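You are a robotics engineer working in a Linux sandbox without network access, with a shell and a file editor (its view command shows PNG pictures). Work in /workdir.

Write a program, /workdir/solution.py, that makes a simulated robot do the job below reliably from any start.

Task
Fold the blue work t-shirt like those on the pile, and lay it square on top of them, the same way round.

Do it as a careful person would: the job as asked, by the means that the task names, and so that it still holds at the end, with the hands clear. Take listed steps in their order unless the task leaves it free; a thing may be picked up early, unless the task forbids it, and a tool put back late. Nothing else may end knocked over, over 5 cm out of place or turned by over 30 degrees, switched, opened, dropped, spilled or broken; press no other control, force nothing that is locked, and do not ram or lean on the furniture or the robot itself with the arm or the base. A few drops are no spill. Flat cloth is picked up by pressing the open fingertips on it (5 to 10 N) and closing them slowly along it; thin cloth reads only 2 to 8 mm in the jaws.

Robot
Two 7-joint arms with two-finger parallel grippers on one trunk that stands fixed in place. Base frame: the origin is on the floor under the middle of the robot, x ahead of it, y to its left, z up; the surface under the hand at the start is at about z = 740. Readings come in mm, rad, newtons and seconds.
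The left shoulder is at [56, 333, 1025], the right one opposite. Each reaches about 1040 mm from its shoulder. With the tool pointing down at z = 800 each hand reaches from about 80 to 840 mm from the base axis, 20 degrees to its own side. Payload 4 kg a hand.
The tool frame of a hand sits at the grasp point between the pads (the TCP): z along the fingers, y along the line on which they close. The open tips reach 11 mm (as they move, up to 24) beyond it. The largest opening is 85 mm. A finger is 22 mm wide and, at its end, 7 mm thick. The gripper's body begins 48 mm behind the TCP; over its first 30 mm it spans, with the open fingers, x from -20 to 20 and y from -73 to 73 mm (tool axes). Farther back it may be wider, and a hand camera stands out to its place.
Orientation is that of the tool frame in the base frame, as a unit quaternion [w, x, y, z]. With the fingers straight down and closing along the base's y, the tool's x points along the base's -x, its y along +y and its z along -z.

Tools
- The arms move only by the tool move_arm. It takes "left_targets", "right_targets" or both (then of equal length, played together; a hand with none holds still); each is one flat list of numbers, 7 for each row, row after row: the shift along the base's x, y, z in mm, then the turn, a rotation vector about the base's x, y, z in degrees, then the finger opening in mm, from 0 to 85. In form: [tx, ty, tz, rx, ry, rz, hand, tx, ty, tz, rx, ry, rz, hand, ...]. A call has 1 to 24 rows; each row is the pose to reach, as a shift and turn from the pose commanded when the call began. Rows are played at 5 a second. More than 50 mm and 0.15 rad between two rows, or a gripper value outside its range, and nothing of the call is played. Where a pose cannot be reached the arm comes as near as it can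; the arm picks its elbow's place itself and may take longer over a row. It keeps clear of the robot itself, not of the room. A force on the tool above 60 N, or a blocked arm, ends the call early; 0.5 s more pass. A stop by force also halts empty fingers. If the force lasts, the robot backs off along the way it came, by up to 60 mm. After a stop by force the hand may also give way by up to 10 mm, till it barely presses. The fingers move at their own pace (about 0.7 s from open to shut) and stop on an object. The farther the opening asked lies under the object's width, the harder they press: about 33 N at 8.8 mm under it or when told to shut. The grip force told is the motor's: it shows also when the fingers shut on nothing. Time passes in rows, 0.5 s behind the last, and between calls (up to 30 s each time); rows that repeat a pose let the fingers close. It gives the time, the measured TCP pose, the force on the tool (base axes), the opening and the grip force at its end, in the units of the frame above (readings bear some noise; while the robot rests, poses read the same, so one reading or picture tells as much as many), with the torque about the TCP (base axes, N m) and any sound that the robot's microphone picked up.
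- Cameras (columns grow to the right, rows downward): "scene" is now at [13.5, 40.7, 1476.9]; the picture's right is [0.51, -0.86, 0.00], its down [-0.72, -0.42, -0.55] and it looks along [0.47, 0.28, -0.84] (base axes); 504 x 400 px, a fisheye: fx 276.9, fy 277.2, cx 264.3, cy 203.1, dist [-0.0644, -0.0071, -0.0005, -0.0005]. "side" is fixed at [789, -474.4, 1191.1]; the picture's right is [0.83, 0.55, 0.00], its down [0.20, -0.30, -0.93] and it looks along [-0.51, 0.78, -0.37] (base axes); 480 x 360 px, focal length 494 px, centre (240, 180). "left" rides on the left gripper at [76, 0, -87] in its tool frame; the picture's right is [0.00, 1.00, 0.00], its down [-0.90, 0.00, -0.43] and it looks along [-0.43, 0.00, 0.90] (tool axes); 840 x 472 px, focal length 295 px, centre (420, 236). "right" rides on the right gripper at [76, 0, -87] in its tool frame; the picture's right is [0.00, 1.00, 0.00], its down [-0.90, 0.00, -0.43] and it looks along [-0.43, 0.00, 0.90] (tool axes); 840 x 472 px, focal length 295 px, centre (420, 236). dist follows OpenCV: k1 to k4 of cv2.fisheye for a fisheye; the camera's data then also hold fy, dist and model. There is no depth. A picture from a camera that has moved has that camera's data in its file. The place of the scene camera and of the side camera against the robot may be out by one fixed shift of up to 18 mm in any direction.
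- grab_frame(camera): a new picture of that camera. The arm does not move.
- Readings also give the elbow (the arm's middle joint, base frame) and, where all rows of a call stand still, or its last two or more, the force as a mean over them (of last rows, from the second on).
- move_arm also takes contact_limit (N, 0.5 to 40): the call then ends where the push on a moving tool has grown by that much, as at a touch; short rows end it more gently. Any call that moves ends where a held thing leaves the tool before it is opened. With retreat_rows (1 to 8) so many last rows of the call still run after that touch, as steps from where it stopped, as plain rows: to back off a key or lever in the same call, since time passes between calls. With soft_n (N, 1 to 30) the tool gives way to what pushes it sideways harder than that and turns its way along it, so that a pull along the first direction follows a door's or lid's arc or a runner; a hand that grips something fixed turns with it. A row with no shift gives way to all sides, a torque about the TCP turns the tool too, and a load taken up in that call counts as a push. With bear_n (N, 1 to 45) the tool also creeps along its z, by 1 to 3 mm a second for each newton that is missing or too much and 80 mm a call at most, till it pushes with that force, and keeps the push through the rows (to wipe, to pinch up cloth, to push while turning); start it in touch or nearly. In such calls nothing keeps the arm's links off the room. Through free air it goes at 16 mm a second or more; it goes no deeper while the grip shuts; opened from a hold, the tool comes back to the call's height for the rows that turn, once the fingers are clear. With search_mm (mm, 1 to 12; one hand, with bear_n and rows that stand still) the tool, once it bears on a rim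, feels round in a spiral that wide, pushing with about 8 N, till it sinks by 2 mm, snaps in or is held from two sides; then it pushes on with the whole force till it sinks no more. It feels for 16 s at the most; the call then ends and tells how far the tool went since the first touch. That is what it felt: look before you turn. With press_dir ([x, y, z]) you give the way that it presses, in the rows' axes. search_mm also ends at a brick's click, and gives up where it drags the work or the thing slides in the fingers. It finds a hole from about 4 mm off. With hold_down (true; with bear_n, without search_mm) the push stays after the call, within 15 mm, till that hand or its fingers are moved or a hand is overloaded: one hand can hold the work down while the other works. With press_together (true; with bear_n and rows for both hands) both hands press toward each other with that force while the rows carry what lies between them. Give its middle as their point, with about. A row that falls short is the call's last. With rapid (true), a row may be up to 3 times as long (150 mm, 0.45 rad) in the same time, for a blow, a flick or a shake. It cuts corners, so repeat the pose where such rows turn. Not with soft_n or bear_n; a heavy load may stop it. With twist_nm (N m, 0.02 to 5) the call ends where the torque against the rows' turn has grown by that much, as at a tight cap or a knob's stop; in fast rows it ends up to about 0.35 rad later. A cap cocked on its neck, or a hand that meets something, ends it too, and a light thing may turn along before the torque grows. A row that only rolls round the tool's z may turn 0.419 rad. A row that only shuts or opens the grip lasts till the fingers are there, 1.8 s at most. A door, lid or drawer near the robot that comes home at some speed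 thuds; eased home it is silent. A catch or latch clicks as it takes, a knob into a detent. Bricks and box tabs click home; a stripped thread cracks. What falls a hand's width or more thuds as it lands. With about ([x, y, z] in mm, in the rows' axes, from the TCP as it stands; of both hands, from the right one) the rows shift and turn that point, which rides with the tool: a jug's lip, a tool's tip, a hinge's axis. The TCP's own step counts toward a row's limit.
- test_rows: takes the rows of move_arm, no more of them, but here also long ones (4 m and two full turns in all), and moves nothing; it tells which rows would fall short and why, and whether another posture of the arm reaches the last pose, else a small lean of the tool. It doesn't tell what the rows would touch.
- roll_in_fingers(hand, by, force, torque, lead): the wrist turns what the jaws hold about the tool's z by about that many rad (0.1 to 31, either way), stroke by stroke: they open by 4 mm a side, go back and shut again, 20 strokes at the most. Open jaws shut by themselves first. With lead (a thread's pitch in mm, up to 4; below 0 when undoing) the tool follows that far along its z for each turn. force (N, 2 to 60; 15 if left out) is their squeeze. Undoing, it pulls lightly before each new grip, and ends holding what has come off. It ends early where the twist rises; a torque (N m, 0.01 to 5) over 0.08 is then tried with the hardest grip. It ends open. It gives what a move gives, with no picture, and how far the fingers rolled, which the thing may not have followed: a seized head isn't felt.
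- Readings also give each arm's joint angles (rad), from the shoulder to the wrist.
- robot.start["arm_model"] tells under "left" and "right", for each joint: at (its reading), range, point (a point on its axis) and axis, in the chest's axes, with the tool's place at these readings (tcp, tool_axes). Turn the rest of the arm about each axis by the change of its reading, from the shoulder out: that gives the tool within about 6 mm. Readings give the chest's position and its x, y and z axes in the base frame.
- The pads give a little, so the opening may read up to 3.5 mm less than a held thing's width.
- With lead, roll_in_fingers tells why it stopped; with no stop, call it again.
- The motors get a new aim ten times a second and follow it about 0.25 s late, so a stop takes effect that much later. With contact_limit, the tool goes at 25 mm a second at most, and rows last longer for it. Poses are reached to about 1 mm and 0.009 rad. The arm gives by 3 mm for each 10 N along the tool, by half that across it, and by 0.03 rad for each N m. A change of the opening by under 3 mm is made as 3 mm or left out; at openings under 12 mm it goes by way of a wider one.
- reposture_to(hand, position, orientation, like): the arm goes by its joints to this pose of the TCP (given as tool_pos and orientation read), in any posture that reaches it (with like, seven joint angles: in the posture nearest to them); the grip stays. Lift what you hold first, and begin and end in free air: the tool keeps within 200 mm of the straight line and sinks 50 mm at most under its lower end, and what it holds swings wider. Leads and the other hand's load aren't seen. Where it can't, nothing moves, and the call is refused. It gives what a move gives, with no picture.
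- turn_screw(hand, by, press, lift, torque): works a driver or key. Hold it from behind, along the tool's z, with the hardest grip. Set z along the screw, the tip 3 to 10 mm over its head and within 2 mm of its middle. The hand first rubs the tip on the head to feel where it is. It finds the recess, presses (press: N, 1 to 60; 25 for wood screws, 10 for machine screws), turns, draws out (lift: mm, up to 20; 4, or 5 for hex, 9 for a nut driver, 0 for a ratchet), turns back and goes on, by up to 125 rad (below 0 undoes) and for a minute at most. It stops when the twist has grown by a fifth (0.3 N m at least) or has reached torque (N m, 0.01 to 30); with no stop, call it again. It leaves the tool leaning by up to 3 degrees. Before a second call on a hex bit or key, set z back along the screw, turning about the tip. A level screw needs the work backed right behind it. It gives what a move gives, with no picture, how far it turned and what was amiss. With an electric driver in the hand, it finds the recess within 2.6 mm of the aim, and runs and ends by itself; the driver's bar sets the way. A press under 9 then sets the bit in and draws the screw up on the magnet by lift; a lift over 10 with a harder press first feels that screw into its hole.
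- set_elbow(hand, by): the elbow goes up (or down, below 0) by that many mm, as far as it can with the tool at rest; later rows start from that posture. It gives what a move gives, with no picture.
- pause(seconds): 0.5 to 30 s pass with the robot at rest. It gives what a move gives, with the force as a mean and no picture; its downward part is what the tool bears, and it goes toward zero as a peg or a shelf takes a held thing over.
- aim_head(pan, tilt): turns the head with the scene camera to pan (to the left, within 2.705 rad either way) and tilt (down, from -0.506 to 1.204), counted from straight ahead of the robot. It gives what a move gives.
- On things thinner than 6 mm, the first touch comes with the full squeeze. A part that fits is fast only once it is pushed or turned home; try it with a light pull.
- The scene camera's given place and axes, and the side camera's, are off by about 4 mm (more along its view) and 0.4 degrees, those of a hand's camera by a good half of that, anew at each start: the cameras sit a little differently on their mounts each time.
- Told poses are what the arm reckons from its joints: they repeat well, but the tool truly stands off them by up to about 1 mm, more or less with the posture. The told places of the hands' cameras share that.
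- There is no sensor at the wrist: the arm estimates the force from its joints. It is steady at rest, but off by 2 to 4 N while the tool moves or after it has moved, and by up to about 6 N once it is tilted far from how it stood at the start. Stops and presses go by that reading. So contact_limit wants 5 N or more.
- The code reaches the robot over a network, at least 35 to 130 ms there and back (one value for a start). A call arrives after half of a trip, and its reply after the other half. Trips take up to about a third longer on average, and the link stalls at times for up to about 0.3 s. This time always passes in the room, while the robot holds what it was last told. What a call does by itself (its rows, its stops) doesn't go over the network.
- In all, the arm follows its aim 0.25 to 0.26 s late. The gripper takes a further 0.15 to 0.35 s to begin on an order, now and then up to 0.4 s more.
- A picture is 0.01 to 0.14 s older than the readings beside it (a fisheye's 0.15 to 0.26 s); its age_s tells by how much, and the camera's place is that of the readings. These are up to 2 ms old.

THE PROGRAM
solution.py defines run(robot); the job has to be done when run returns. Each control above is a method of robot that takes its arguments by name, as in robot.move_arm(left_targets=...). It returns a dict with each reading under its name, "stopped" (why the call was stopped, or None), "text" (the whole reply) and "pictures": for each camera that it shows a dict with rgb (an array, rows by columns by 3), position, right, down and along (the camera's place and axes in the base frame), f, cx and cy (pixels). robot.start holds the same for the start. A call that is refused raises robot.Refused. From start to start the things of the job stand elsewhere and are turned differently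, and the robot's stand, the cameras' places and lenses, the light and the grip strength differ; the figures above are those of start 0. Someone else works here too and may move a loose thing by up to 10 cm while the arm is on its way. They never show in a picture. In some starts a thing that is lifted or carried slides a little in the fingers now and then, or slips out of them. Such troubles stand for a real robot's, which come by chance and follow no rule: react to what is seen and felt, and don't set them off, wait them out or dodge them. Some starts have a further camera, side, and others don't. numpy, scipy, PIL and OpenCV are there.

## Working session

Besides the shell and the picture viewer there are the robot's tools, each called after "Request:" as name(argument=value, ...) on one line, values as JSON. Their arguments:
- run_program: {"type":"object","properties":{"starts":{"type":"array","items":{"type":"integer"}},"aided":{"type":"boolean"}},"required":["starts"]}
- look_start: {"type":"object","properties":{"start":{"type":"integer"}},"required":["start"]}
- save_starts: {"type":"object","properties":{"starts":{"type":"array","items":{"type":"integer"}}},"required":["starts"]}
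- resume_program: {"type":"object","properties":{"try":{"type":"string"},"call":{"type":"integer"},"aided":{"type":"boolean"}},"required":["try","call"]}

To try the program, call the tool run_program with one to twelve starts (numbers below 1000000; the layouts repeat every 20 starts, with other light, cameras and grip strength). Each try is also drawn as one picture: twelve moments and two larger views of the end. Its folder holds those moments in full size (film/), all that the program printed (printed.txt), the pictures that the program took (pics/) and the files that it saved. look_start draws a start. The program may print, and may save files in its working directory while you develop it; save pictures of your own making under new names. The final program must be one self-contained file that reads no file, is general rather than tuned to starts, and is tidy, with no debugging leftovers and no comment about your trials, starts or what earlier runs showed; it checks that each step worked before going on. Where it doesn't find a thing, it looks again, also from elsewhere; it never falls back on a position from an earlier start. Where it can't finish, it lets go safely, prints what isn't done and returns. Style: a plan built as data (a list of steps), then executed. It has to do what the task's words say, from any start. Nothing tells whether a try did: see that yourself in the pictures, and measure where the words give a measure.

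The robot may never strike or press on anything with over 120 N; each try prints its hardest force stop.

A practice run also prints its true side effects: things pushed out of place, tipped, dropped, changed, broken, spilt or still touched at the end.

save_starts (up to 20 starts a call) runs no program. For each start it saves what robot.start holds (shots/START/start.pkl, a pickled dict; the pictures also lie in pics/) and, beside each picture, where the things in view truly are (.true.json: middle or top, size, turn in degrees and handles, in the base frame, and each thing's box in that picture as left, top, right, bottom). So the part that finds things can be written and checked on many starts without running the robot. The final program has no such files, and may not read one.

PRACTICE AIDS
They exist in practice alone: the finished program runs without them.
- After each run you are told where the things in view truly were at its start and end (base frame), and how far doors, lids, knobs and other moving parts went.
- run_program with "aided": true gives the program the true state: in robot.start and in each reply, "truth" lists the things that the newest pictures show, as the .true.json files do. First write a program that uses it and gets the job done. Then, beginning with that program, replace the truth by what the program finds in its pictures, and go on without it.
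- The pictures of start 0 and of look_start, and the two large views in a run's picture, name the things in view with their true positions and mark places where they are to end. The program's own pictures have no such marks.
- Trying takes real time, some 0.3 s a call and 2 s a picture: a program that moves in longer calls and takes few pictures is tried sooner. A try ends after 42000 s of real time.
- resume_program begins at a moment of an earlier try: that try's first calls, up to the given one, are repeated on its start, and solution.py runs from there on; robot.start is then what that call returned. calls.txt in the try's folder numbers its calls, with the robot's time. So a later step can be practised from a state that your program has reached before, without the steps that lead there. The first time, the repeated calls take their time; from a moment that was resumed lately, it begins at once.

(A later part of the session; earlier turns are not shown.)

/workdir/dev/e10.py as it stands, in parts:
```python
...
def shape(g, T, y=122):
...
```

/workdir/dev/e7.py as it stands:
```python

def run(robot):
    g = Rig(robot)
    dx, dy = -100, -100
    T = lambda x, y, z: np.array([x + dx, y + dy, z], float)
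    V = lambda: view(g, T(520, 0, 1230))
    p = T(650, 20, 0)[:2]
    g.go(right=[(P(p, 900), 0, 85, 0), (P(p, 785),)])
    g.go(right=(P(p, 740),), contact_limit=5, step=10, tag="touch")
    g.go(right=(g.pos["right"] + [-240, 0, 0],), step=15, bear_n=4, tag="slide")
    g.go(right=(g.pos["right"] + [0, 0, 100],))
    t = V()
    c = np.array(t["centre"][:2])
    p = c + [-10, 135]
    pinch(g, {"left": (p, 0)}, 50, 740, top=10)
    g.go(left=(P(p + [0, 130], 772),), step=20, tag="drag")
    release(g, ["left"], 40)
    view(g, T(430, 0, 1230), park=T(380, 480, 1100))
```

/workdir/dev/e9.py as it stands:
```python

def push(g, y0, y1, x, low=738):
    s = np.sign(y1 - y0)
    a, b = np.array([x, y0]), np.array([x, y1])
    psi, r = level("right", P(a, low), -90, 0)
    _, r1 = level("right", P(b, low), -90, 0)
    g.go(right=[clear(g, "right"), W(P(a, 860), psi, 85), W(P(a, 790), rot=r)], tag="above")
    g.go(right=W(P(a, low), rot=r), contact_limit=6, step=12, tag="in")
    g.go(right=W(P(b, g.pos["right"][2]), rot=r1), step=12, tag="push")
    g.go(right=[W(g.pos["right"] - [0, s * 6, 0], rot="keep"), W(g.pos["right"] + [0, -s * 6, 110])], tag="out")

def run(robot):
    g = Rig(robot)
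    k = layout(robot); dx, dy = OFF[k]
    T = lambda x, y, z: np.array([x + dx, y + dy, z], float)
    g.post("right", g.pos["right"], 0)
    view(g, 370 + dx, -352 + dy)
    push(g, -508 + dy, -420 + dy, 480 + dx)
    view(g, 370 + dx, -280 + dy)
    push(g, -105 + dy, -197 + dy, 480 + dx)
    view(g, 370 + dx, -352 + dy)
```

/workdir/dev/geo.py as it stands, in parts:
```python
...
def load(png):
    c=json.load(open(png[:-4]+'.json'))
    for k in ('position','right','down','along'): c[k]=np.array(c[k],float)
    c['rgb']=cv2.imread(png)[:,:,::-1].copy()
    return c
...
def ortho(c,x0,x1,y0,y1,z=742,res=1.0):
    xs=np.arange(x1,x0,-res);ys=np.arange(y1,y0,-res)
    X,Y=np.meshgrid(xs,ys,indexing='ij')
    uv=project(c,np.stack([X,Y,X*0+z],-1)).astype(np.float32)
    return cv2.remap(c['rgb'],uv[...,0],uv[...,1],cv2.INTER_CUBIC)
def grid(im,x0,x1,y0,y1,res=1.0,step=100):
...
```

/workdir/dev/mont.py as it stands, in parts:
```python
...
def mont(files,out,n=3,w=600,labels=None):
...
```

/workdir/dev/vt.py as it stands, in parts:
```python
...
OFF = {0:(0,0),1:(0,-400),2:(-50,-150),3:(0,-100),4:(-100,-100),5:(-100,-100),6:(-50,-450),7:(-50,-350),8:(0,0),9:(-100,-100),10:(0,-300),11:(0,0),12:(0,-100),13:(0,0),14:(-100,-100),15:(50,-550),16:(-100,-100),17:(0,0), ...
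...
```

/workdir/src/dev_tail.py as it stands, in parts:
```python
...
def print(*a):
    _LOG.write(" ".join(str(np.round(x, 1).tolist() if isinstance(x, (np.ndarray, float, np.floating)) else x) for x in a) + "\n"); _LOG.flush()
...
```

View /workdir/runs/018_start42/film.png

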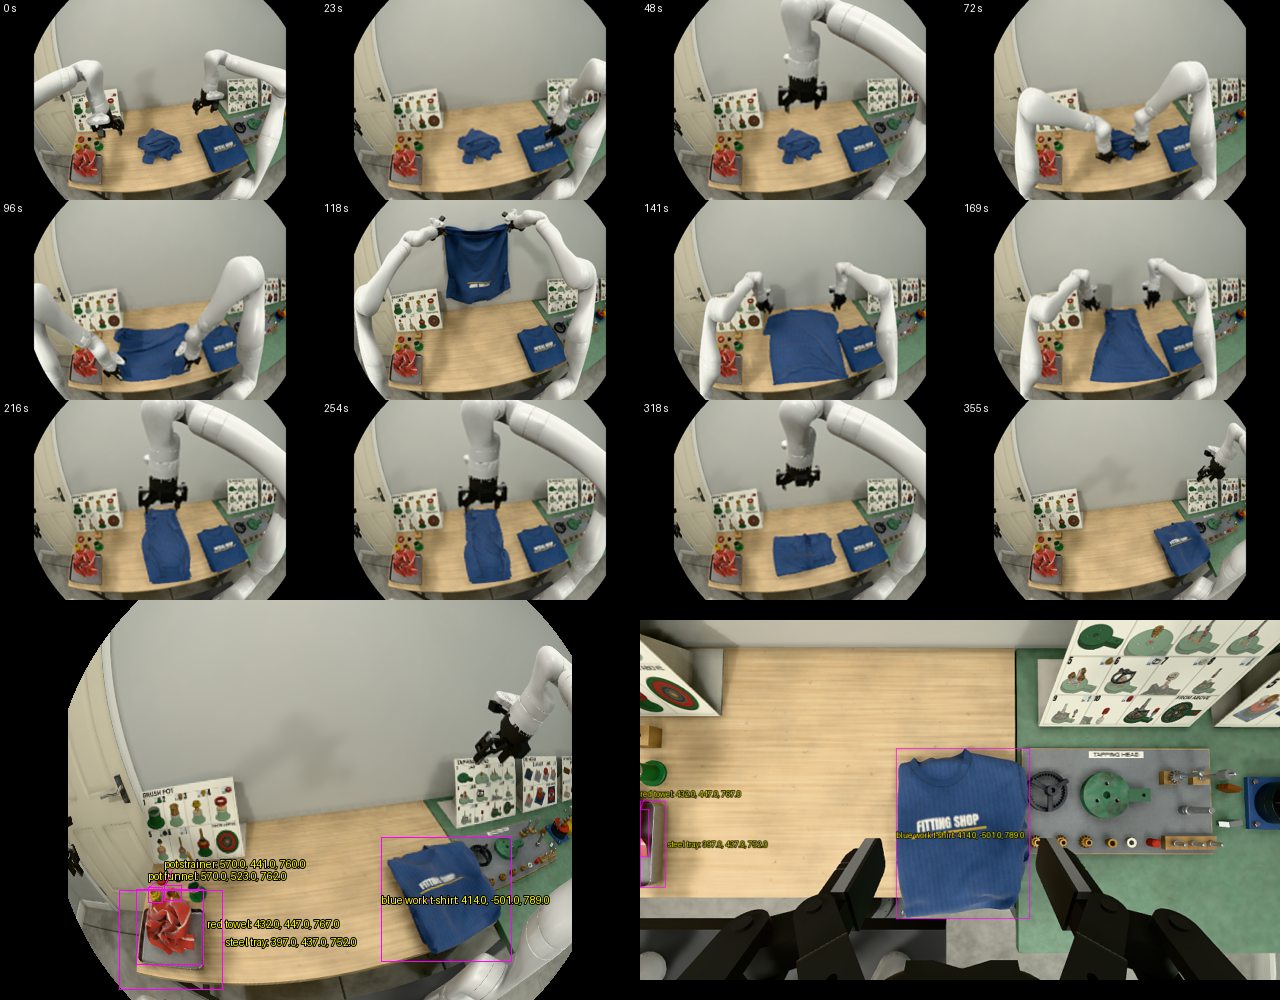

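```bash
cd /workdir && ls runs/018_start42/pics | tail -30; cat runs/018_start42/calls.txt | tail -32 | cut -c1-150; cat dev/vt.py; cat dev/geo.py | head -60
```

```text
154_right.json
154_right.png
156_right.json
156_right.png
158_left.json
158_left.png
159_right.json
159_right.png
173_right.json
173_right.png
175_right.json
175_right.png
178_left.json
178_left.png
179_right.json
179_right.png
186_right.json
186_right.png
189_right.json
189_right.png
191_left.json
191_left.png
192_right.json
192_right.png
200_scene.json
200_scene.png
205_right.json
205_right.png
207_right.json
207_right.png
142 294.1 s grab_frame
143 295.6 s move_arm
144 295.6 s grab_frame
145 301.7 s move_arm
146 301.8 s grab_frame
147 302.0 s grab_frame
148 303.4 s move_arm
149 305.0 s move_arm
150 306.9 s move_arm
151 311.1 s move_arm
152 312.2 s move_arm
153 316.7 s move_arm
154 316.8 s grab_frame
155 318.1 s move_arm
156 318.1 s grab_frame
157 322.9 s move_arm
158 322.9 s grab_frame
159 323.2 s grab_frame
160 325.0 s move_arm
161 326.9 s move_arm
162 328.9 s move_arm
163 330.7 s move_arm
164 337.0 s move_arm
165 341.1 s move_arm
166 341.2 s grab_frame
167 345.4 s move_arm
168 346.8 s move_arm
169 347.8 s move_arm
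170 353.3 s move_arm
171 353.4 s grab_frame
172 354.6 s move_arm
173 354.6 s grab_frame
import sys,glob,json; sys.path.insert(0,'/workdir/dev')
import geo; from mont import mont
import os
src=''.join(open('/workdir/src/'+f).read() for f in ('a_base.py','b_vision.py','c_steps.py') if os.path.exists('/workdir/src/'+f))
exec(compile(src,'src','exec'))
OFF = {0:(0,0),1:(0,-400),2:(-50,-150),3:(0,-100),4:(-100,-100),5:(-100,-100),6:(-50,-450),7:(-50,-350),8:(0,0),9:(-100,-100),10:(0,-300),11:(0,0),12:(0,-100),13:(0,0),14:(-100,-100),15:(50,-550),16:(-100,-100),17:(0,0),18:(-100,-400),19:(-100,-450)}
def pics(run,k): return [geo.load(f) for f in sorted(glob.glob(f'/workdir/runs/{run}_start{k}/pics/*_right.png')) if '/000_' not in f]
class Canvas:
    def __init__(s,rgb,x0,x1,y0,y1,res=1.0,gamma=0.8):
        xs=np.arange(x1,x0,-res);ys=np.arange(y1,y0,-res);X,Y=np.meshgrid(xs,ys,indexing='ij')
        o=cv2.remap(np.float32(rgb),np.float32((Y-GRID[0,0,1])/CELL),np.float32((X-GRID[0,0,0])/CELL),cv2.INTER_LINEAR)
        s.im=np.ascontiguousarray(np.clip(255*(np.maximum(o,0)/255)**gamma,0,255).astype(np.uint8)[:,:,::-1]);s.a=(x1,y1,res)
    def p(s,q): return (int(round((s.a[1]-q[1])/s.a[2])),int(round((s.a[0]-q[0])/s.a[2])))
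    def dot(s,q,c=(0,0,255),r=4): cv2.circle(s.im,s.p(q),r,c,-1)
    def line(s,pts,c=(0,255,255),closed=False): cv2.polylines(s.im,[np.int32([s.p(q) for q in pts])],closed,c,1)
    def mask(s,m,c=(0,255,0)):
        for k in cv2.findContours(np.uint8(m),cv2.RETR_LIST,cv2.CHAIN_APPROX_NONE)[0]: s.line(GRID[k[:,0,1],k[:,0,0]],c,True)
import json,cv2,numpy as np,pickle
def load(png):
    c=json.load(open(png[:-4]+'.json'))
    for k in ('position','right','down','along'): c[k]=np.array(c[k],float)
    c['rgb']=cv2.imread(png)[:,:,::-1].copy()
    return c
def project(c,P):
    d=np.asarray(P,float)-c['position']
    x,y,z=d@c['right'],d@c['down'],d@c['along']
    if c.get('model')=='fisheye':
        r=np.hypot(x,y)+1e-9;th=np.arctan2(r,z);k=c['dist']
        td=th*(1+k[0]*th**2+k[1]*th**4+k[2]*th**6+k[3]*th**8)
        return np.stack([c['cx']+c['f']*td*x/r,c['cy']+c['fy']*td*y/r],-1)
    z=np.maximum(z,1e-3)
    return np.stack([c['cx']+c['f']*x/z,c['cy']+c['f']*y/z],-1)
def ortho(c,x0,x1,y0,y1,z=742,res=1.0):
    xs=np.arange(x1,x0,-res);ys=np.arange(y1,y0,-res)
    X,Y=np.meshgrid(xs,ys,indexing='ij')
    uv=project(c,np.stack([X,Y,X*0+z],-1)).astype(np.float32)
    return cv2.remap(c['rgb'],uv[...,0],uv[...,1],cv2.INTER_CUBIC)
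def grid(im,x0,x1,y0,y1,res=1.0,step=100):
    im=np.ascontiguousarray(im[:,:,::-1]);o=im.copy()
    for x in range(int(np.ceil(x0/step))*step,int(x1),step):
        r=int((x1-x)/res);cv2.line(o,(0,r),(im.shape[1],r),(255,255,255),1)
    for y in range(int(np.ceil(y0/step))*step,int(y1),step):
        q=int((y1-y)/res);cv2.line(o,(q,0),(q,im.shape[0]),(255,255,255),1)
    im=cv2.addWeighted(im,0.75,o,0.25,0)
    for x in range(int(np.ceil(x0/step))*step,int(x1),step):
        cv2.putText(im,str(x),(2,int((x1-x)/res)-2),0,0.4,(0,255,255),1)
    for y in range(int(np.ceil(y0/step))*step,int(y1),step):
        cv2.putText(im,str(y),(int((y1-y)/res)+2,im.shape[0]-4),0,0.4,(0,255,255),1)
    return im
```

```bash
cd /workdir && cat > /tmp/a.py <<'E'
exec(open('/workdir/dev/vt.py').read())
R='/workdir/runs/018_start42/pics/'
ims=[];lab=[]
for n in ('200_scene',):
    im=cv2.imread(R+n+'.png'); ims.append(cv2.resize(im[60:400,150:504],None,fx=2,fy=2,interpolation=cv2.INTER_CUBIC)); lab.append(n)
im=cv2.imread('/workdir/runs/018_start42/film/11_355s.png'); h,w=im.shape[:2]; print(h,w); ims.append(cv2.resize(im[int(h*.45):,int(w*.55):],None,fx=3,fy=3,interpolation=cv2.INTER_CUBIC)); lab.append('end')
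dx,dy=OFF[2]
fs=sorted(glob.glob(R+'*_right.png')); print([f[-13:-10] for f in fs])
for names,z in ((('205','207'),795),(('186','189'),750),(('173','175'),750)):
    P=[geo.load(R+n+'_right.png') for n in names]
    c=(-352 if z>760 else 30)
    im=geo.ortho(P[0],230+dx,(780 if names[0]!='173' else 1000)+dx,c-275+dy,c+275+dy,z,0.75)
    ims.append(geo.grid(im,230,(780 if names[0]!='173' else 1000),c-275,c+275,0.75,50)); lab.append(names[0])
P=[geo.load(f) for f in fs[3:7]]
for p in P: print(p['position'])
im=geo.ortho(P[1],230+dx,780+dx,-352-275+dy,-352+275+dy,775,0.75); ims.append(geo.grid(im,230,780,-352-275,-352+275,0.75,50)); lab.append('pile')
mont(ims,'/workdir/v/m.png',3,640,lab)
E
python3 /tmp/a.py; cat dev/mont.py
```

```text
400 640
['000', '006', '008', '016', '018', '021', '023', '031', '033', '037', '053', '056', '059', '080', '082', '085', '105', '107', '111', '130', '132', '135', '154', '156', '159', '173', '175', '179', '186', '189', '192', '205', '207']
[ 431.7 -503.9 1322.5]
[ 491.2 -503.4 1366.7]
[ 432.1  -81.9 1321.1]
[ 491.5  -82.5 1367.2]
import sys,cv2,numpy as np,glob,os
def mont(files,out,n=3,w=600,labels=None):
    ims=[]
    for i,f in enumerate(files):
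        im=cv2.imread(f) if isinstance(f,str) else f
        im=cv2.resize(im,(w,int(im.shape[0]*w/im.shape[1])),interpolation=cv2.INTER_AREA if im.shape[1]>w else cv2.INTER_CUBIC)
        lab=labels[i] if labels else (('/'.join(f.split('/')[-3::2])) if isinstance(f,str) else str(i))
        cv2.putText(im,lab,(4,16),0,0.5,(0,0,0),3);cv2.putText(im,lab,(4,16),0,0.5,(0,255,255),1)
        ims.append(im)
    rows=[]
    for k in range(0,len(ims),n):
        r=ims[k:k+n];h=max(i.shape[0] for i in r)
        r=[np.pad(i,((0,h-i.shape[0]),(0,0),(0,0))) for i in r]
        while len(r)<n: r.append(r[0]*0)
        rows.append(np.hstack(r))
    cv2.imwrite(out,np.vstack(rows))
if __name__=='__main__':
    mont(sys.argv[3:],'/workdir/v/m.png',int(sys.argv[1]),int(sys.argv[2]))
```

View /workdir/v/m.png

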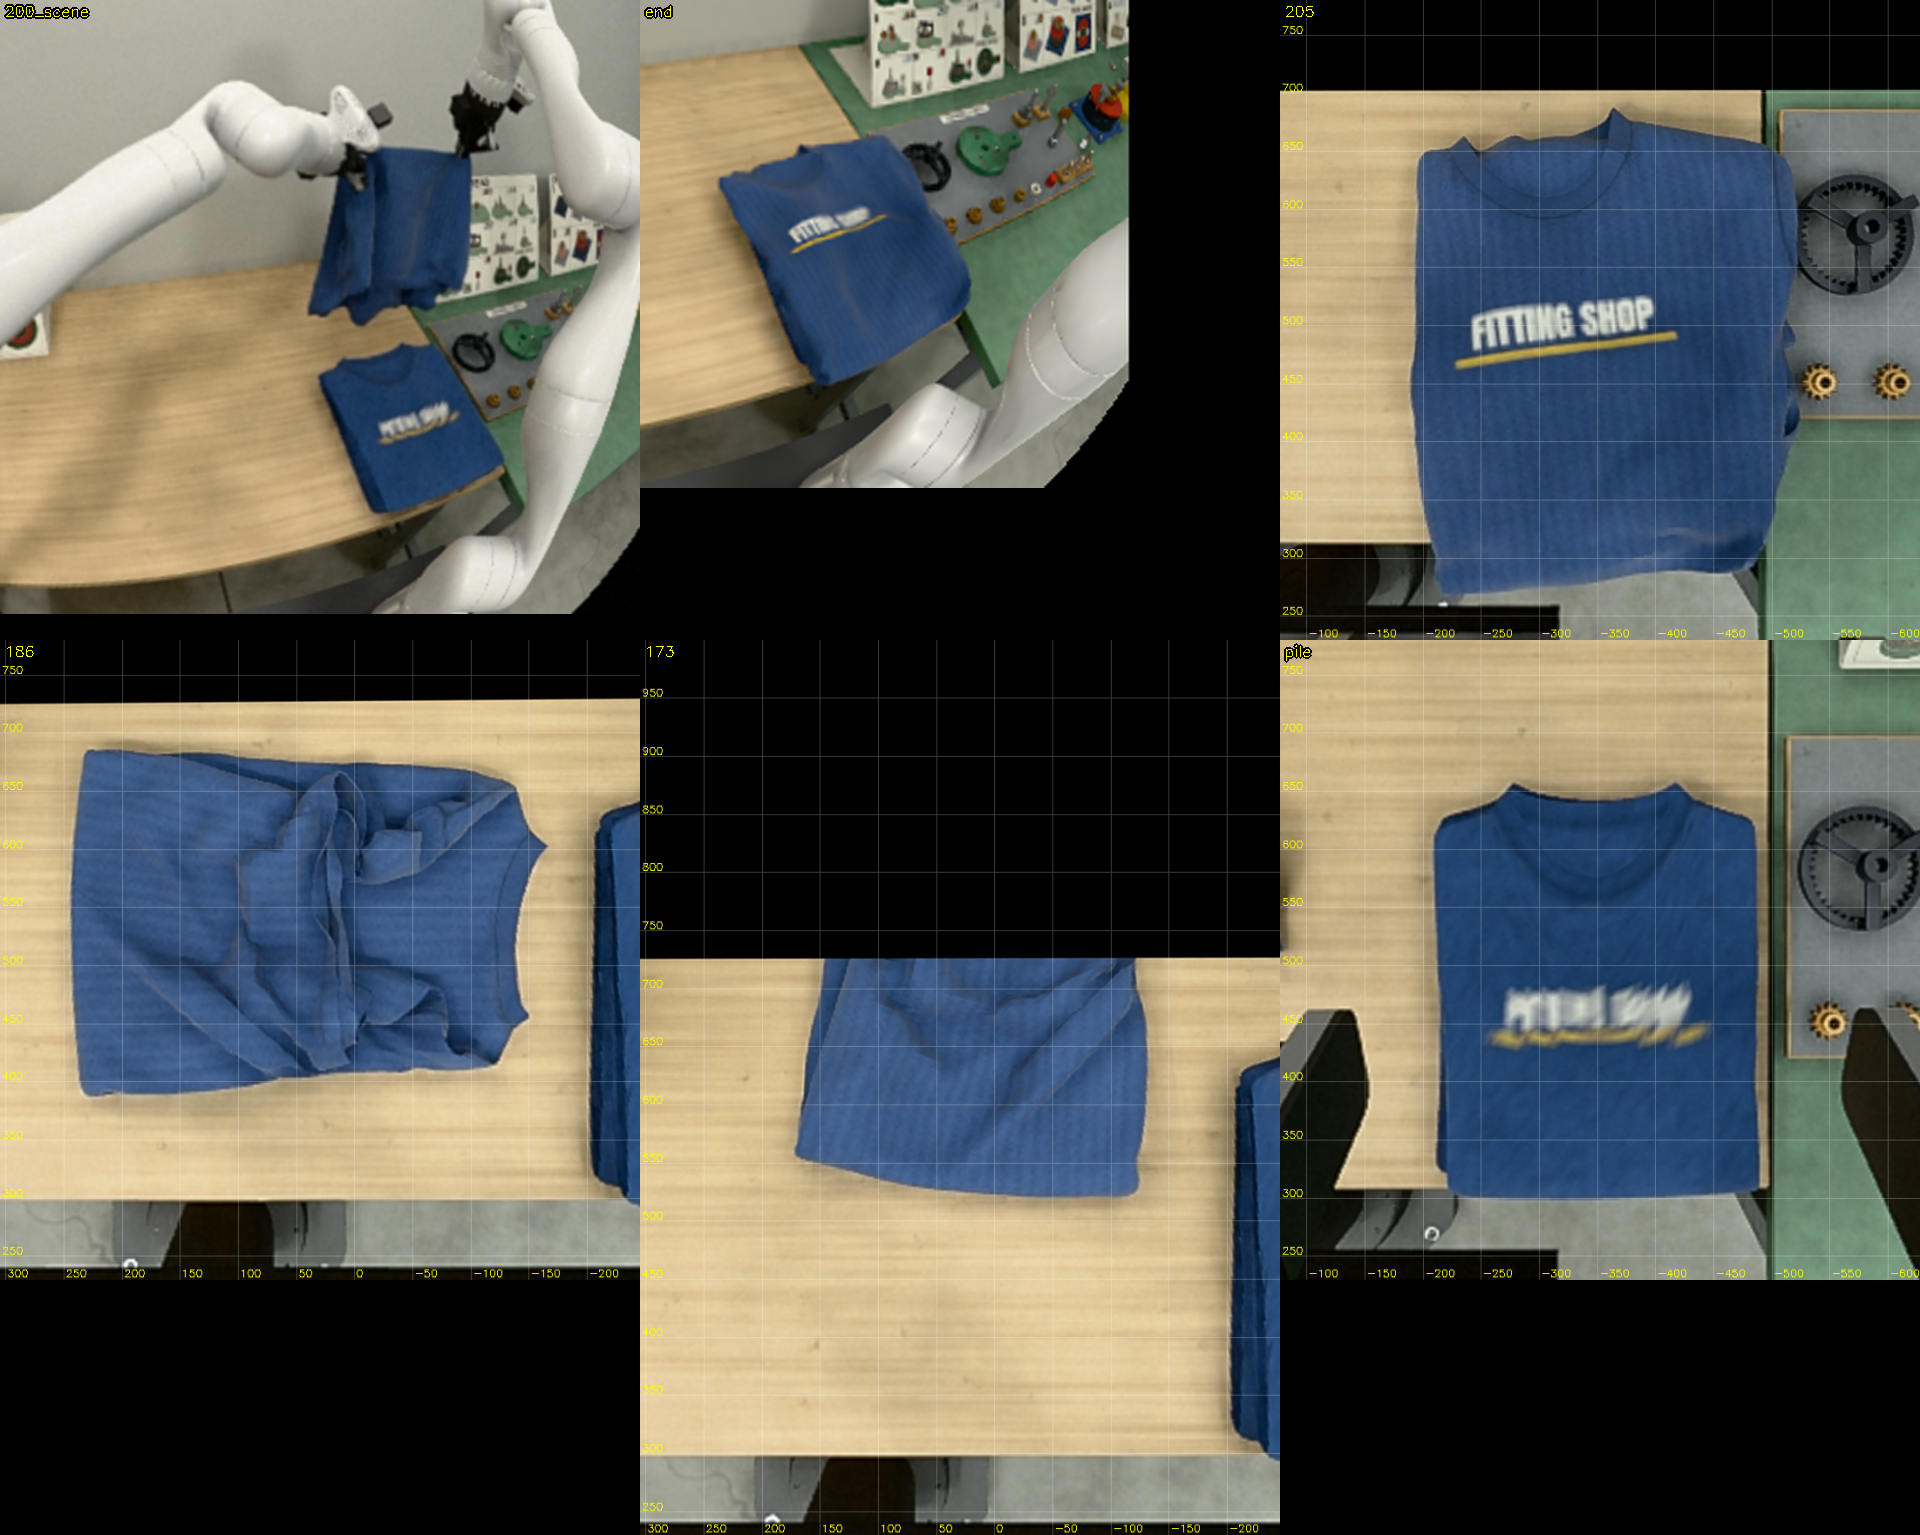

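```bash
cd /workdir && which gcc cc g++ clang tcc rustc go; python3 -c "import numba" 2>&1 | tail -1; for d in runs/*; do l=$(grep -oh "real [0-9]* t [0-9.]*" $d/log.txt $d/printed.txt 2>/dev/null | tail -1); echo -n "${d#runs/}: $l; "; done; echo; ls; ls dev; ls *.md notes* 2>/dev/null
```

```text
ModuleNotFoundError: No module named 'numba'
002_start0: real 214 t 18.6; 003_start0: real 194 t 19.0; 003_start12: real 208 t 20.9; 003_start17: real 219 t 20.9; 003_start3: real 177 t 12.9; 004_start0: real 5 t 8.1; 004_start11: real 6 t 8.3; 004_start12: real 6 t 8.0; 004_start13: real 7 t 10.1; 004_start17: real 6 t 8.7; 004_start3: real 31 t 25.5; 004_start4: real 156 t 15.5; 004_start8: real 7 t 9.7; 005_start0: real 359 t 40.2; 005_start11: real 364 t 40.8; 005_start12: real 343 t 40.5; 005_start13: real 419 t 44.0; 005_start17: real 348 t 38.9; 005_start8: real 416 t 44.5; 006_start0: real 803 t 67.5; 006_start11: real 851 t 69.8; 006_start12: real 766 t 66.9; 006_start13: real 863 t 76.7; 006_start17: real 759 t 66.3; 006_start8: real 816 t 71.8; 007_start0: real 2472 t 145.8; 007_start10: real 2822 t 137.7; 007_start11: real 2288 t 149.0; 007_start12: real 2698 t 148.8; 007_start13: real 2990 t 141.3; 007_start17: real 2024 t 105.1; 007_start2: real 2609 t 131.1; 007_start3: real 2260 t 136.6; 007_start4: real 2211 t 142.7; 007_start5: real 2801 t 153.5; 007_start8: real 2992 t 153.3; 007_start9: real 2941 t 137.1; 008_start12: real 437 t 141.7; 009_start4: real 41 t 145.5; 010_start4: real 197 t 147.6; 011_start4: real 218 t 146.2; 012_start4: real 807 t 186.4; 013_start10: real 38 t 42.1; 013_start15: real 43 t 41.8; 013_start6: real 39 t 43.5; 014_start0: real 4417 t 181.5; 014_start10: real 4344 t 220.4; 014_start12: real 4306 t 177.0; 014_start13: real 4282 t 160.9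; 014_start4: real 4450 t 191.7; 014_start6: real 4568 t 197.6; 015_start4: real 930 t 161.4; 016_start0: real 18 t 16.6; 016_start1: real 15 t 12.9; 016_start10: real 11 t 11.9; 016_start11: real 20 t 17.6; 016_start2: real 15 t 16.6; 016_start3: real 15 t 15.9; 016_start4: real 15 t 16.3; 016_start5: real 20 t 16.5; 016_start6: real 13 t 13.2; 016_start7: real 13 t 13.5; 016_start8: real 18 t 16.3; 016_start9: real 22 t 16.9; 017_start21: real 21 t 19.1; 017_start22: real 31 t 22.3; 017_start25: real 29 t 22.9; 017_start27: real 25 t 18.0; 017_start28: real 36 t 27.3; 017_start29: real 32 t 21.9; 017_start31: real 27 t 23.5; 017_start35: real 21 t 19.8; 017_start36: real 32 t 22.1; 017_start37: real 30 t 24.1; 017_start38: real 24 t 19.2; 017_start39: real 22 t 19.2; 018_start40: real 4928 t 168.3; 018_start41: real 5085 t 221.4; 018_start42: real 8748 t 354.6; 018_start44: real 9142 t 422.6; 018_start52: real 3013 t 130.2; 018_start59: real 2602 t 126.6; 
dev
pics
runs
shots
solution.py
src
start0
v
build.sh
dry.py
e1.py
e10.py
e11.py
e2.py
e3.py
e4.py
e5.py
e6.py
e7.py
e8.py
e9.py
geo.py
lg.sh
lib0.py
lib1.py
lib2.py
lib3.py
looks.py
mk.sh
mont.py
o1.py
seq.py
stages.py
views.py
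vt.pywhich: no gcc in (/usr/local/sbin:/usr/local/bin:/usr/sbin:/usr/bin:/sbin:/bin)
which: no cc in (/usr/local/sbin:/usr/local/bin:/usr/sbin:/usr/bin:/sbin:/bin)
which: no g++ in (/usr/local/sbin:/usr/local/bin:/usr/sbin:/usr/bin:/sbin:/bin)
which: no clang in (/usr/local/sbin:/usr/local/bin:/usr/sbin:/usr/bin:/sbin:/bin)
which: no tcc in (/usr/local/sbin:/usr/local/bin:/usr/sbin:/usr/bin:/sbin:/bin)
which: no rustc in (/usr/local/sbin:/usr/local/bin:/usr/sbin:/usr/bin:/sbin:/bin)
which: no go in (/usr/local/sbin:/usr/local/bin:/usr/sbin:/usr/bin:/sbin:/bin)
```

```bash
cd /workdir && cat > /tmp/a.py <<'E'
import sys; sys.path.insert(0,'/workdir/dev')
from mont import mont
import cv2,glob
ims=[];lab=[]
for r in ['012_start4','015_start4','014_start0','014_start10','014_start12','014_start13','014_start4','014_start6']:
    im=cv2.imread(f'/workdir/runs/{r}/film.png'); ims.append(im[600:,:]); lab.append(r)
mont(ims,'/workdir/v/m.png',2,900,lab)
E
python3 /tmp/a.py; for f in dev/e7.py dev/e8.py dev/e9.py dev/e10.py; do echo "=== $f"; grep -E "^def |^#|^    #" $f | head -20; done
```

```text
=== dev/e7.py
def run(robot):
=== dev/e8.py
def run(robot):
=== dev/e9.py
def push(g, y0, y1, x, low=738):
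def run(robot):
=== dev/e10.py
def push(g, y0, y1, x, low=738):
def both(g, T, pts, half, psis=None, **kw):
def swap(g, robot, T, v):
def look(g, T, y=122):
def zlay(g, T, v):
def shape(g, T, y=122):
def sides(g, T, v):
def place(g, T, v, S):
def run(robot):
```

View /workdir/v/m.png

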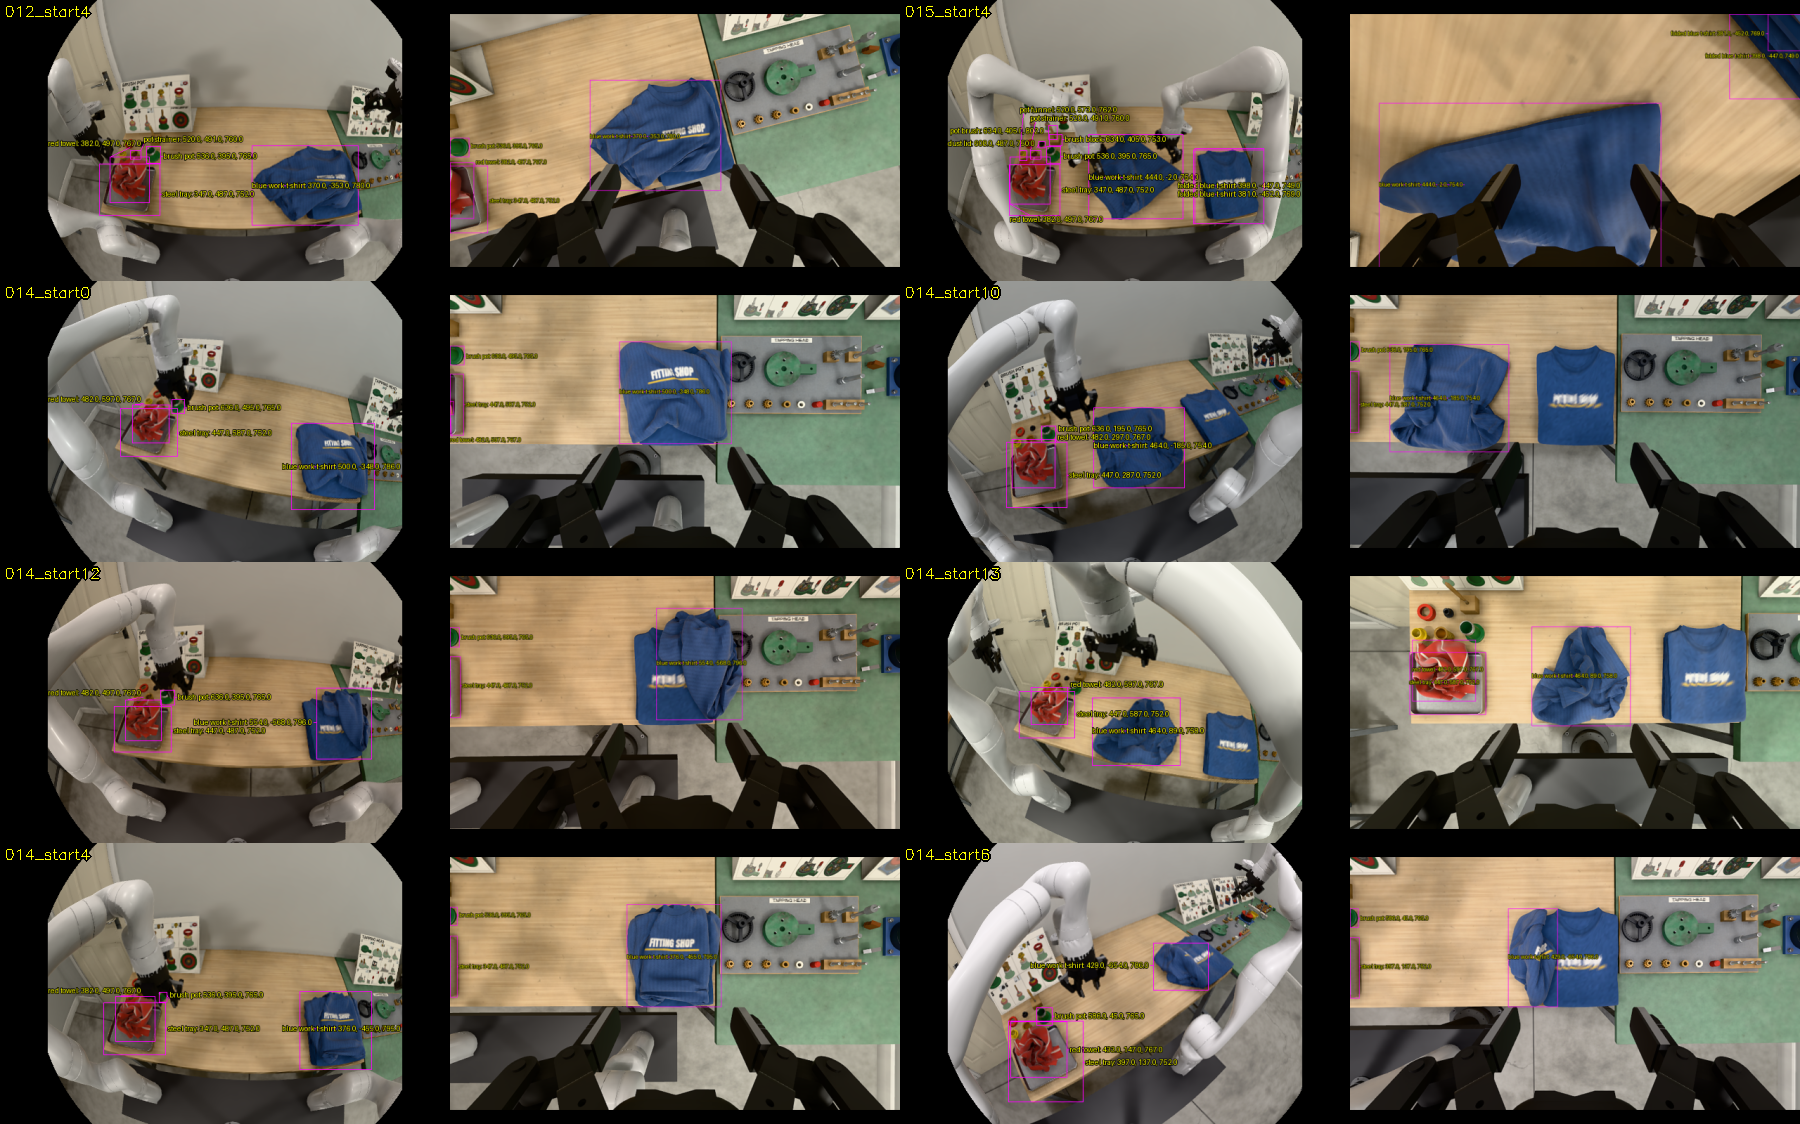

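```bash
cd /workdir && cut -c1-260 dev/e10.py | head -120; cat > /tmp/a.py <<'E'
import sys; sys.path.insert(0,'/workdir/dev')
from mont import mont
import cv2,glob
ims=[];lab=[]
for r in ['014_start0','014_start4','014_start12']:
    im=cv2.imread(f'/workdir/runs/{r}/film.png'); ims.append(im[:400,:]); lab.append(r)
mont(ims,'/workdir/v/m.png',1,1500,lab)
E
python3 /tmp/a.py
```

```text
def push(g, y0, y1, x, low=738):
    s = np.sign(y1 - y0)
    a, b = np.array([x, y0]), np.array([x, y1])
    psi, r = level("right", P(a, low), -90, 0)
    a[1] -= s * 40 * max(0, -s * r.apply([0, 0, 1])[1])
    psi, r = level("right", P(a, low), -90, 0)
    _, r1 = level("right", P(b, low), -90, 0)
    g.go(right=[clear(g, "right"), W(P(a, 860), psi, 85), W(P(a, 790), rot=r)], tag="above")
    g.go(right=W(P(a, low), rot=r), contact_limit=6, step=12, tag="in")
    g.go(right=W(P(b, g.pos["right"][2]), rot=r1), step=14, tag="push")
    g.go(right=[W(g.pos["right"] - [0, s * 8, 0], rot="keep"), W(g.pos["right"] + [0, -s * 8, 110])], tag="out")

def both(g, T, pts, half, psis=None, **kw):
    g.go(**{h: [W(T(x, y + SIDE[h] * half, z), None if psis is None else SIDE[h] * psis) for x, y, z in pts] for h in HANDS}, **kw)

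def swap(g, robot, T, v):
    f, ang = heap_frame(robot)
    a, b = f(515, 165), f(458, -38)
    pinch(g, {"left": (a, 0), "right": (b, 0)}, 40)
    A, B = f(600, 240), f(385, 190)
    c = (A + B) / 2
    c[1] = max(c[1], -270); c[0] = max(c[0], T(470, 0, 0)[0])
    c[1] = min(c[1], T(0, 300, 0)[1])
    be = np.radians((bearing("left", c) + bearing("right", c)) / 2)
    e = np.array([np.cos(be), np.sin(be)])
    A, B = c + 118 * e, c - 118 * e
    pl, rl = level("left", P(A, 745), -45); pr, rr = level("right", P(B, 745), 0)
    pr = np.degrees(be) - 180 + 90
    pr, rr = level("right", P(B, 745), pr)
    mid = (b + B) / 2; mid[0] = min(b[0], B[0]) - 20
    g.go(left=[W(P(a, 790)), W(P((a + A) / 2 + [0, 30], 830), pl), W(P(A, 800)), W(P(A, 748), rot=rl)],
         right=[W(P(b, 790)), W(P(mid, 830), pr), W(P(B, 800)), W(P(B, 748), rot=rr)], tag="wheel")
    g.fingers(HANDS, 40)
    n = np.array([-e[1], e[0]])
    g.go(left=[W(P(A, 860)), W(P(A + 120 * n - 40 * e, 880)), W(P(B + 230 * n + 40 * e, 880))], right=[W(P(B, 860)), W(P(B - 120 * n + 40 * e, 880)), W(P(A - 230 * n - 40 * e, 880))], tag="change")
    g.pic("scene"); g.truth()
    pinch(g, {"right": (A - 4 * n, np.degrees(be) + 45), "left": (B - 4 * n, np.degrees(be) + 90)}, 40)
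    g.go(left=[W(P(B, 850)), W(P(B + 90 * n + 20 * e, 950), 0)], right=[W(P(A, 850)), W(P(A - 150 * n - 40 * e, 950), 0)], tag="part")
    yc = 122
    g.go(right=[W(T(400, yc - 250, 1180)), W(T(370, yc - 350, 1290)), W(T(370, yc - 350, 1210)), W(T(600, yc - 280, 1010)), W(T(680, yc - 210, 880)), W(T(680, yc - 210, 770))],
         left=[W(T(400, yc + 150, 1180)), W(T(370, yc + 220, 1250)), W(T(370, yc + 220, 1170)), W(T(600, yc + 240, 980)), W(T(680, yc + 230, 900)), W(T(680, yc + 230, 830))], tag="lay1")
    g.fingers(HANDS, 40)

def look(g, T, y=122):
    return view(g, *T(365, y, 0)[:2], park=T(400, 620, 1050) if T(0, 0, 0)[1] < -200 else np.array([330.0, 600, 1150]))

def zlay(g, T, v):
    pic, t = look(g, T)
    b, a, _, _, _ = corners(t)
    if a[1] > b[1]:
        raise RuntimeError("not swapped")
    e = unit(b - a); n = np.array([e[1], -e[0]])
    a, b = a + 14 * e + 12 * n, b - 14 * e + 12 * n
    ps = v["psi"]
    pinch(g, {"left": (b, -ps), "right": (a, ps)})
    x0, yc = v["x0"], 122
    both(g, T, [(430, yc, 950), (360, yc, 1250), (x0, yc, 1415)], 208, tag="lift", hold=2)
    g.pic("scene"); g.truth()
    far = v["far"]
    both(g, T, [(x0 + 3, yc, 1375), (x0 + 85, yc, 1300), (x0 + far + 15, yc, 1385 - far), (x0 + far - 40, yc, 1320 - far), (x0 + 170, yc, 815), (x0 + 112, yc, 760)], 208, tag="zlay", step=40)
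    release(g, HANDS)

def shape(g, T, y=122):
    pic, t = look(g, T, y)
    x0, y0, _ = T(270, -195, 0); x1, y1, _ = T(980, 480, 0)
    pts = blue_points(pic, x0, x1, y0, y1)
    N = corners(t)[4]
    u = np.array([1.0, 0])
    for _ in range(3):
        l = np.array([-u[1], u[0]]); U, V = (pts - N) @ u, (pts - N) @ l
        vs = np.arange(-110, 111, 10); us = np.array([U[np.abs(V - q) < 5].max() for q in vs])
        k, c = np.polyfit(vs, us, 1)
        u = unit(u - k * l)
    l = np.array([-u[1], u[0]]); U, V = (pts - N) @ u, (pts - N) @ l
    L = c
    tips = U[np.abs(V) < 110].min()
    edge = lambda s, uu: (s * V[np.abs(U - uu) < 6]).max()
    print("   shape N", N, "dir", round(heading(u), 1), "L", round(L), "tips", round(tips), "left", [round(edge(1, q)) for q in range(50, int(L) - 5, 40)], "right", [round(edge(-1, q)) for q in range(50, int(L) - 5, 40)])
    return N, u, l, L, tips, edge

def sides(g, T, v):
    N, u, l, L, tips, edge = shape(g, T)
    half = v["half"]
    def spot(s, kind):
        if kind == "corner":
            uu = L - 22; vv = edge(s, L - 35) - 16
        elif kind == "sleeve":
            uu = 135; vv = min(edge(s, uu) - 22, 275)
        else:
            uu = 215; vv = edge(s, uu) - 18
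        return N + u * uu + l * s * vv, N + u * uu + l * s * (2 * half - vv), vv - half
    def fold(jobs):
        jobs = {h: j for h, j in jobs.items() if j[2] > 0}
        if not jobs:
            return
        pinch(g, {h: (j[0], j[3]) for h, j in jobs.items()})
        for group in ([list(jobs)] if v["sides"] == "pair" else [[h] for h in jobs]):
            g.go(**{h: over(jobs[h][0], jobs[h][1], 15 + 0.8 * jobs[h][2], 760) for h in group}, step=25, tag="fold")
            g.fingers(group, 32)
            g.go(**{h: [W(g.pos[h] + [0, 0, 70]), W(g.pos[h] + [0, 150 * SIDE[h], 120])] for h in group}, tag="up")
    if v["sides"] == "pair":
        for s in (1, -1):
            near, far = ("left", "right") if s < 0 else ("right", "left")
            fold({far: spot(s, "corner") + (0,), near: spot(s, "sleeve") + (SIDE[near] * 90,)})
            N, u, l, L, tips, edge = shape(g, T)
    else:
        for kind in v["sides"]:
            fold({h: spot(SIDE[h], kind) + (SIDE[h] * v["spsi"] if kind == "corner" else 0,) for h in HANDS})
            N, u, l, L, tips, edge = shape(g, T)
    return N, u, l, L, tips, edge

def place(g, T, v, S):
    N, u, l, L, tips, edge = S
    dx, dy, _ = T(0, 0, 0)
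    need = 330 - np.sqrt(1015 ** 2 - (675 + dx - 60) ** 2) - (-352 + 122 + dy)
    shift = need if need > 0 else 0
    if shift:
        g.go(left=W(T(400, 620, 1050)))
        push(g, -508 + dy, -494 + dy + shift, 480 + dx)
```

View /workdir/v/m.png

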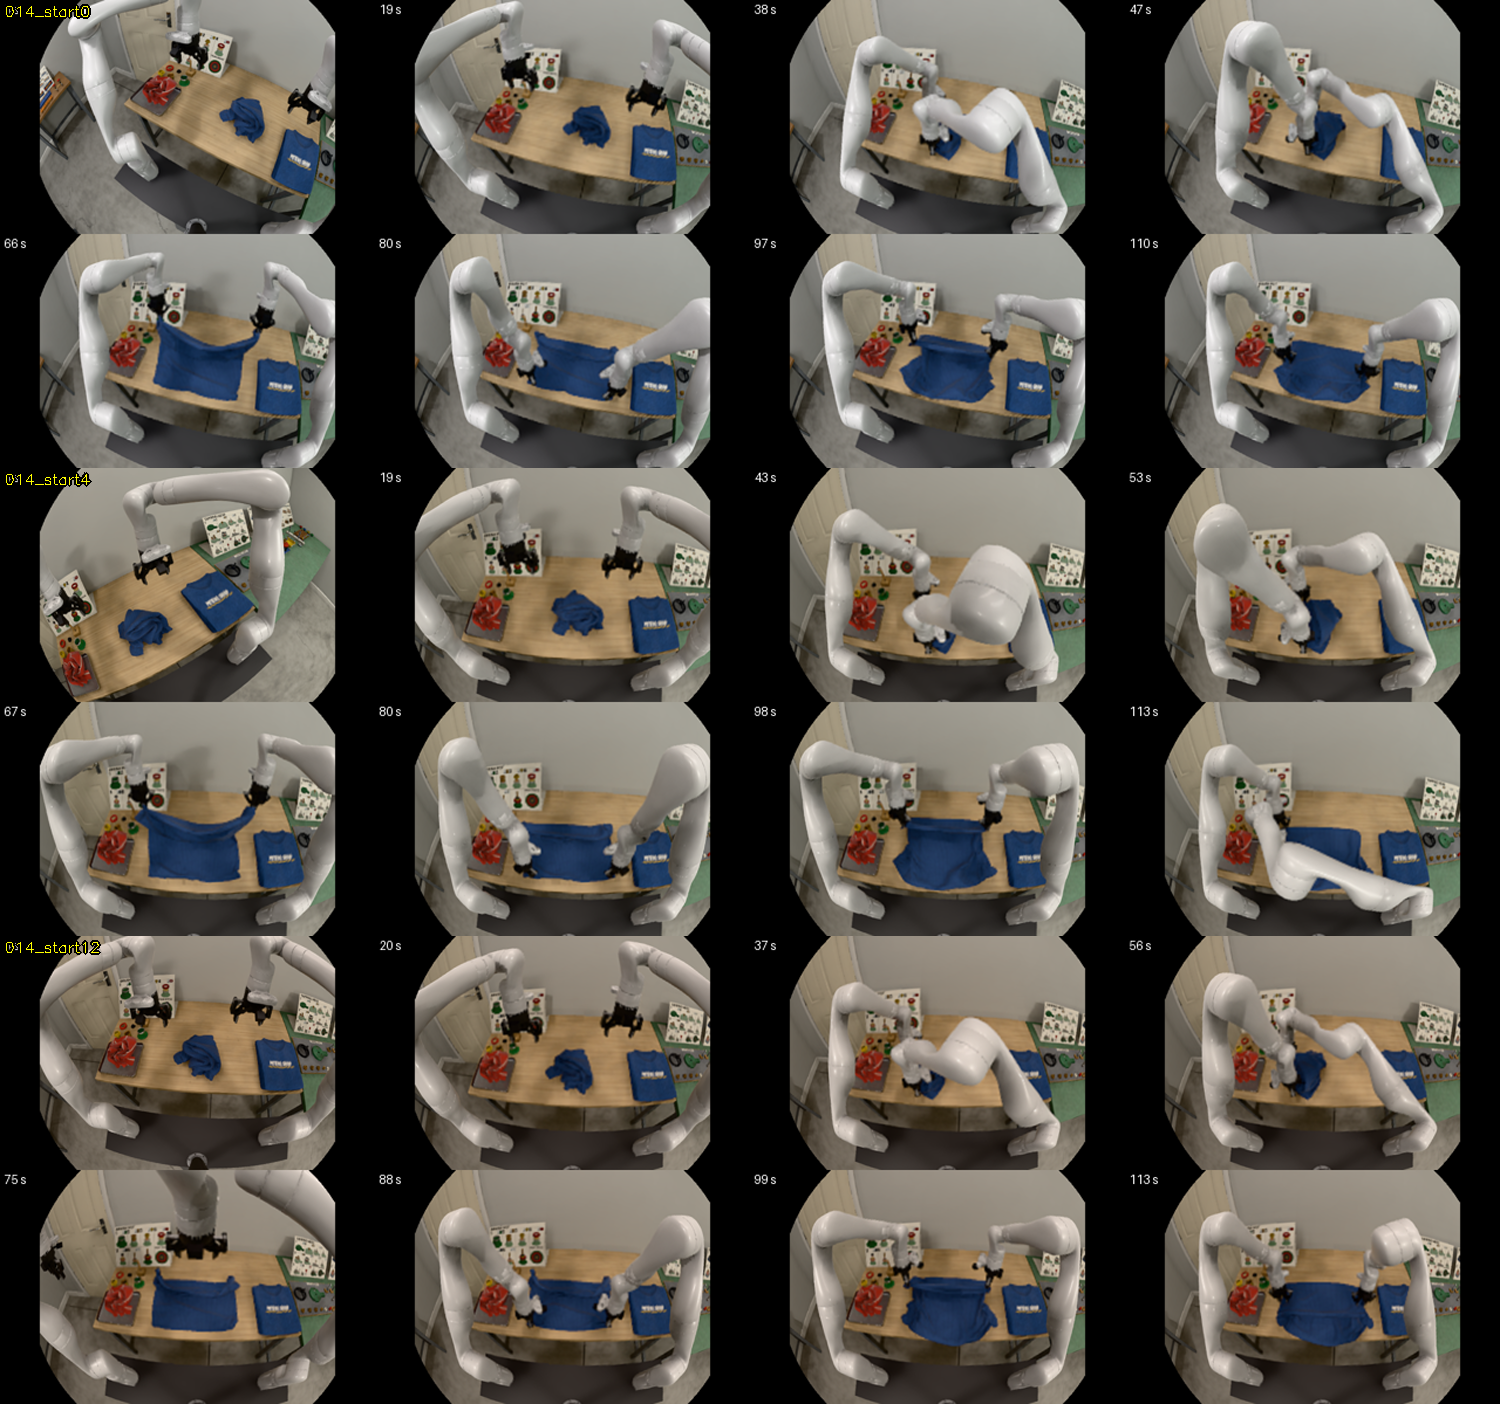

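```bash
cd /workdir && sed -n '/^def run/,$p' dev/e10.py | cut -c1-220; grep -n "^VAR\|^V = \|^ *[0-9]*: dict" runs/014_start0/solution.py | cut -c1-200; cat > /tmp/a.py <<'E'
exec(open('/workdir/dev/vt.py').read())
ims=[];lab=[]
for i0 in (0,1):
  for k in (0,4,12,13,10,6):
    dx,dy=OFF[k]
    P=[(f,geo.load(f)) for f in sorted(glob.glob(f'/workdir/runs/014_start{k}/pics/*_right.png')) if '/000_' not in f]
    P=[(f,p) for f,p in P if p['position'][2]>1250]
    j=i0+ (len(P)>0 and 0)
    f,p=P[j+1] if len(P)>j+1 else P[-1]
    im=geo.ortho(p,250+dx,850+dx,-230+dy,470+dy,745,1.0); ims.append(geo.grid(im,250,850,-230,470,1.0)); lab.append(f'{k}:{f[-13:-10]}')
mont(ims,'/workdir/v/m.png',6,330,lab)
E
python3 /tmp/a.py
```

```text
def run(robot):
    g = Rig(robot)
    k = layout(robot); dx, dy = OFF[k]; v = VARIANTS[k]
    T = lambda x, y, z: np.array([x + dx, y + dy, z], float)
    try:
        g.head(np.arctan2(122 + dy, 500 + dx), 0.9)
        g.post("left", g.pos["left"], 0); g.post("right", g.pos["right"], 0)
        look(g, T, 60)
        swap(g, robot, T, v)
        zlay(g, T, v)
        place(g, T, v, sides(g, T, v))
    except Exception:
        print(traceback.format_exc())
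375:VARIANTS = {
376:    0: dict(psi=50, x0=315, far=400, half=135, sides=("sleeve", "corner"), spsi=90, ins=16),
377:    13: dict(psi=50, x0=315, far=370, half=135, sides=("corner", "sleeve"), spsi=90, ins=16),
378:    4: dict(psi=30, x0=315, far=430, half=135, sides="pair", spsi=0, ins=22),
379:    12: dict(psi=70, x0=315, far=400, half=135, sides=("middle", "corner"), spsi=60, ins=22),
380:    6: dict(psi=50, x0=315, far=400, half=135, sides=("corner", "sleeve"), spsi=60, ins=16),
381:    10: dict(psi=50, x0=315, far=400, half=135, sides=("sleeve", "corner"), spsi=60, ins=22),
```

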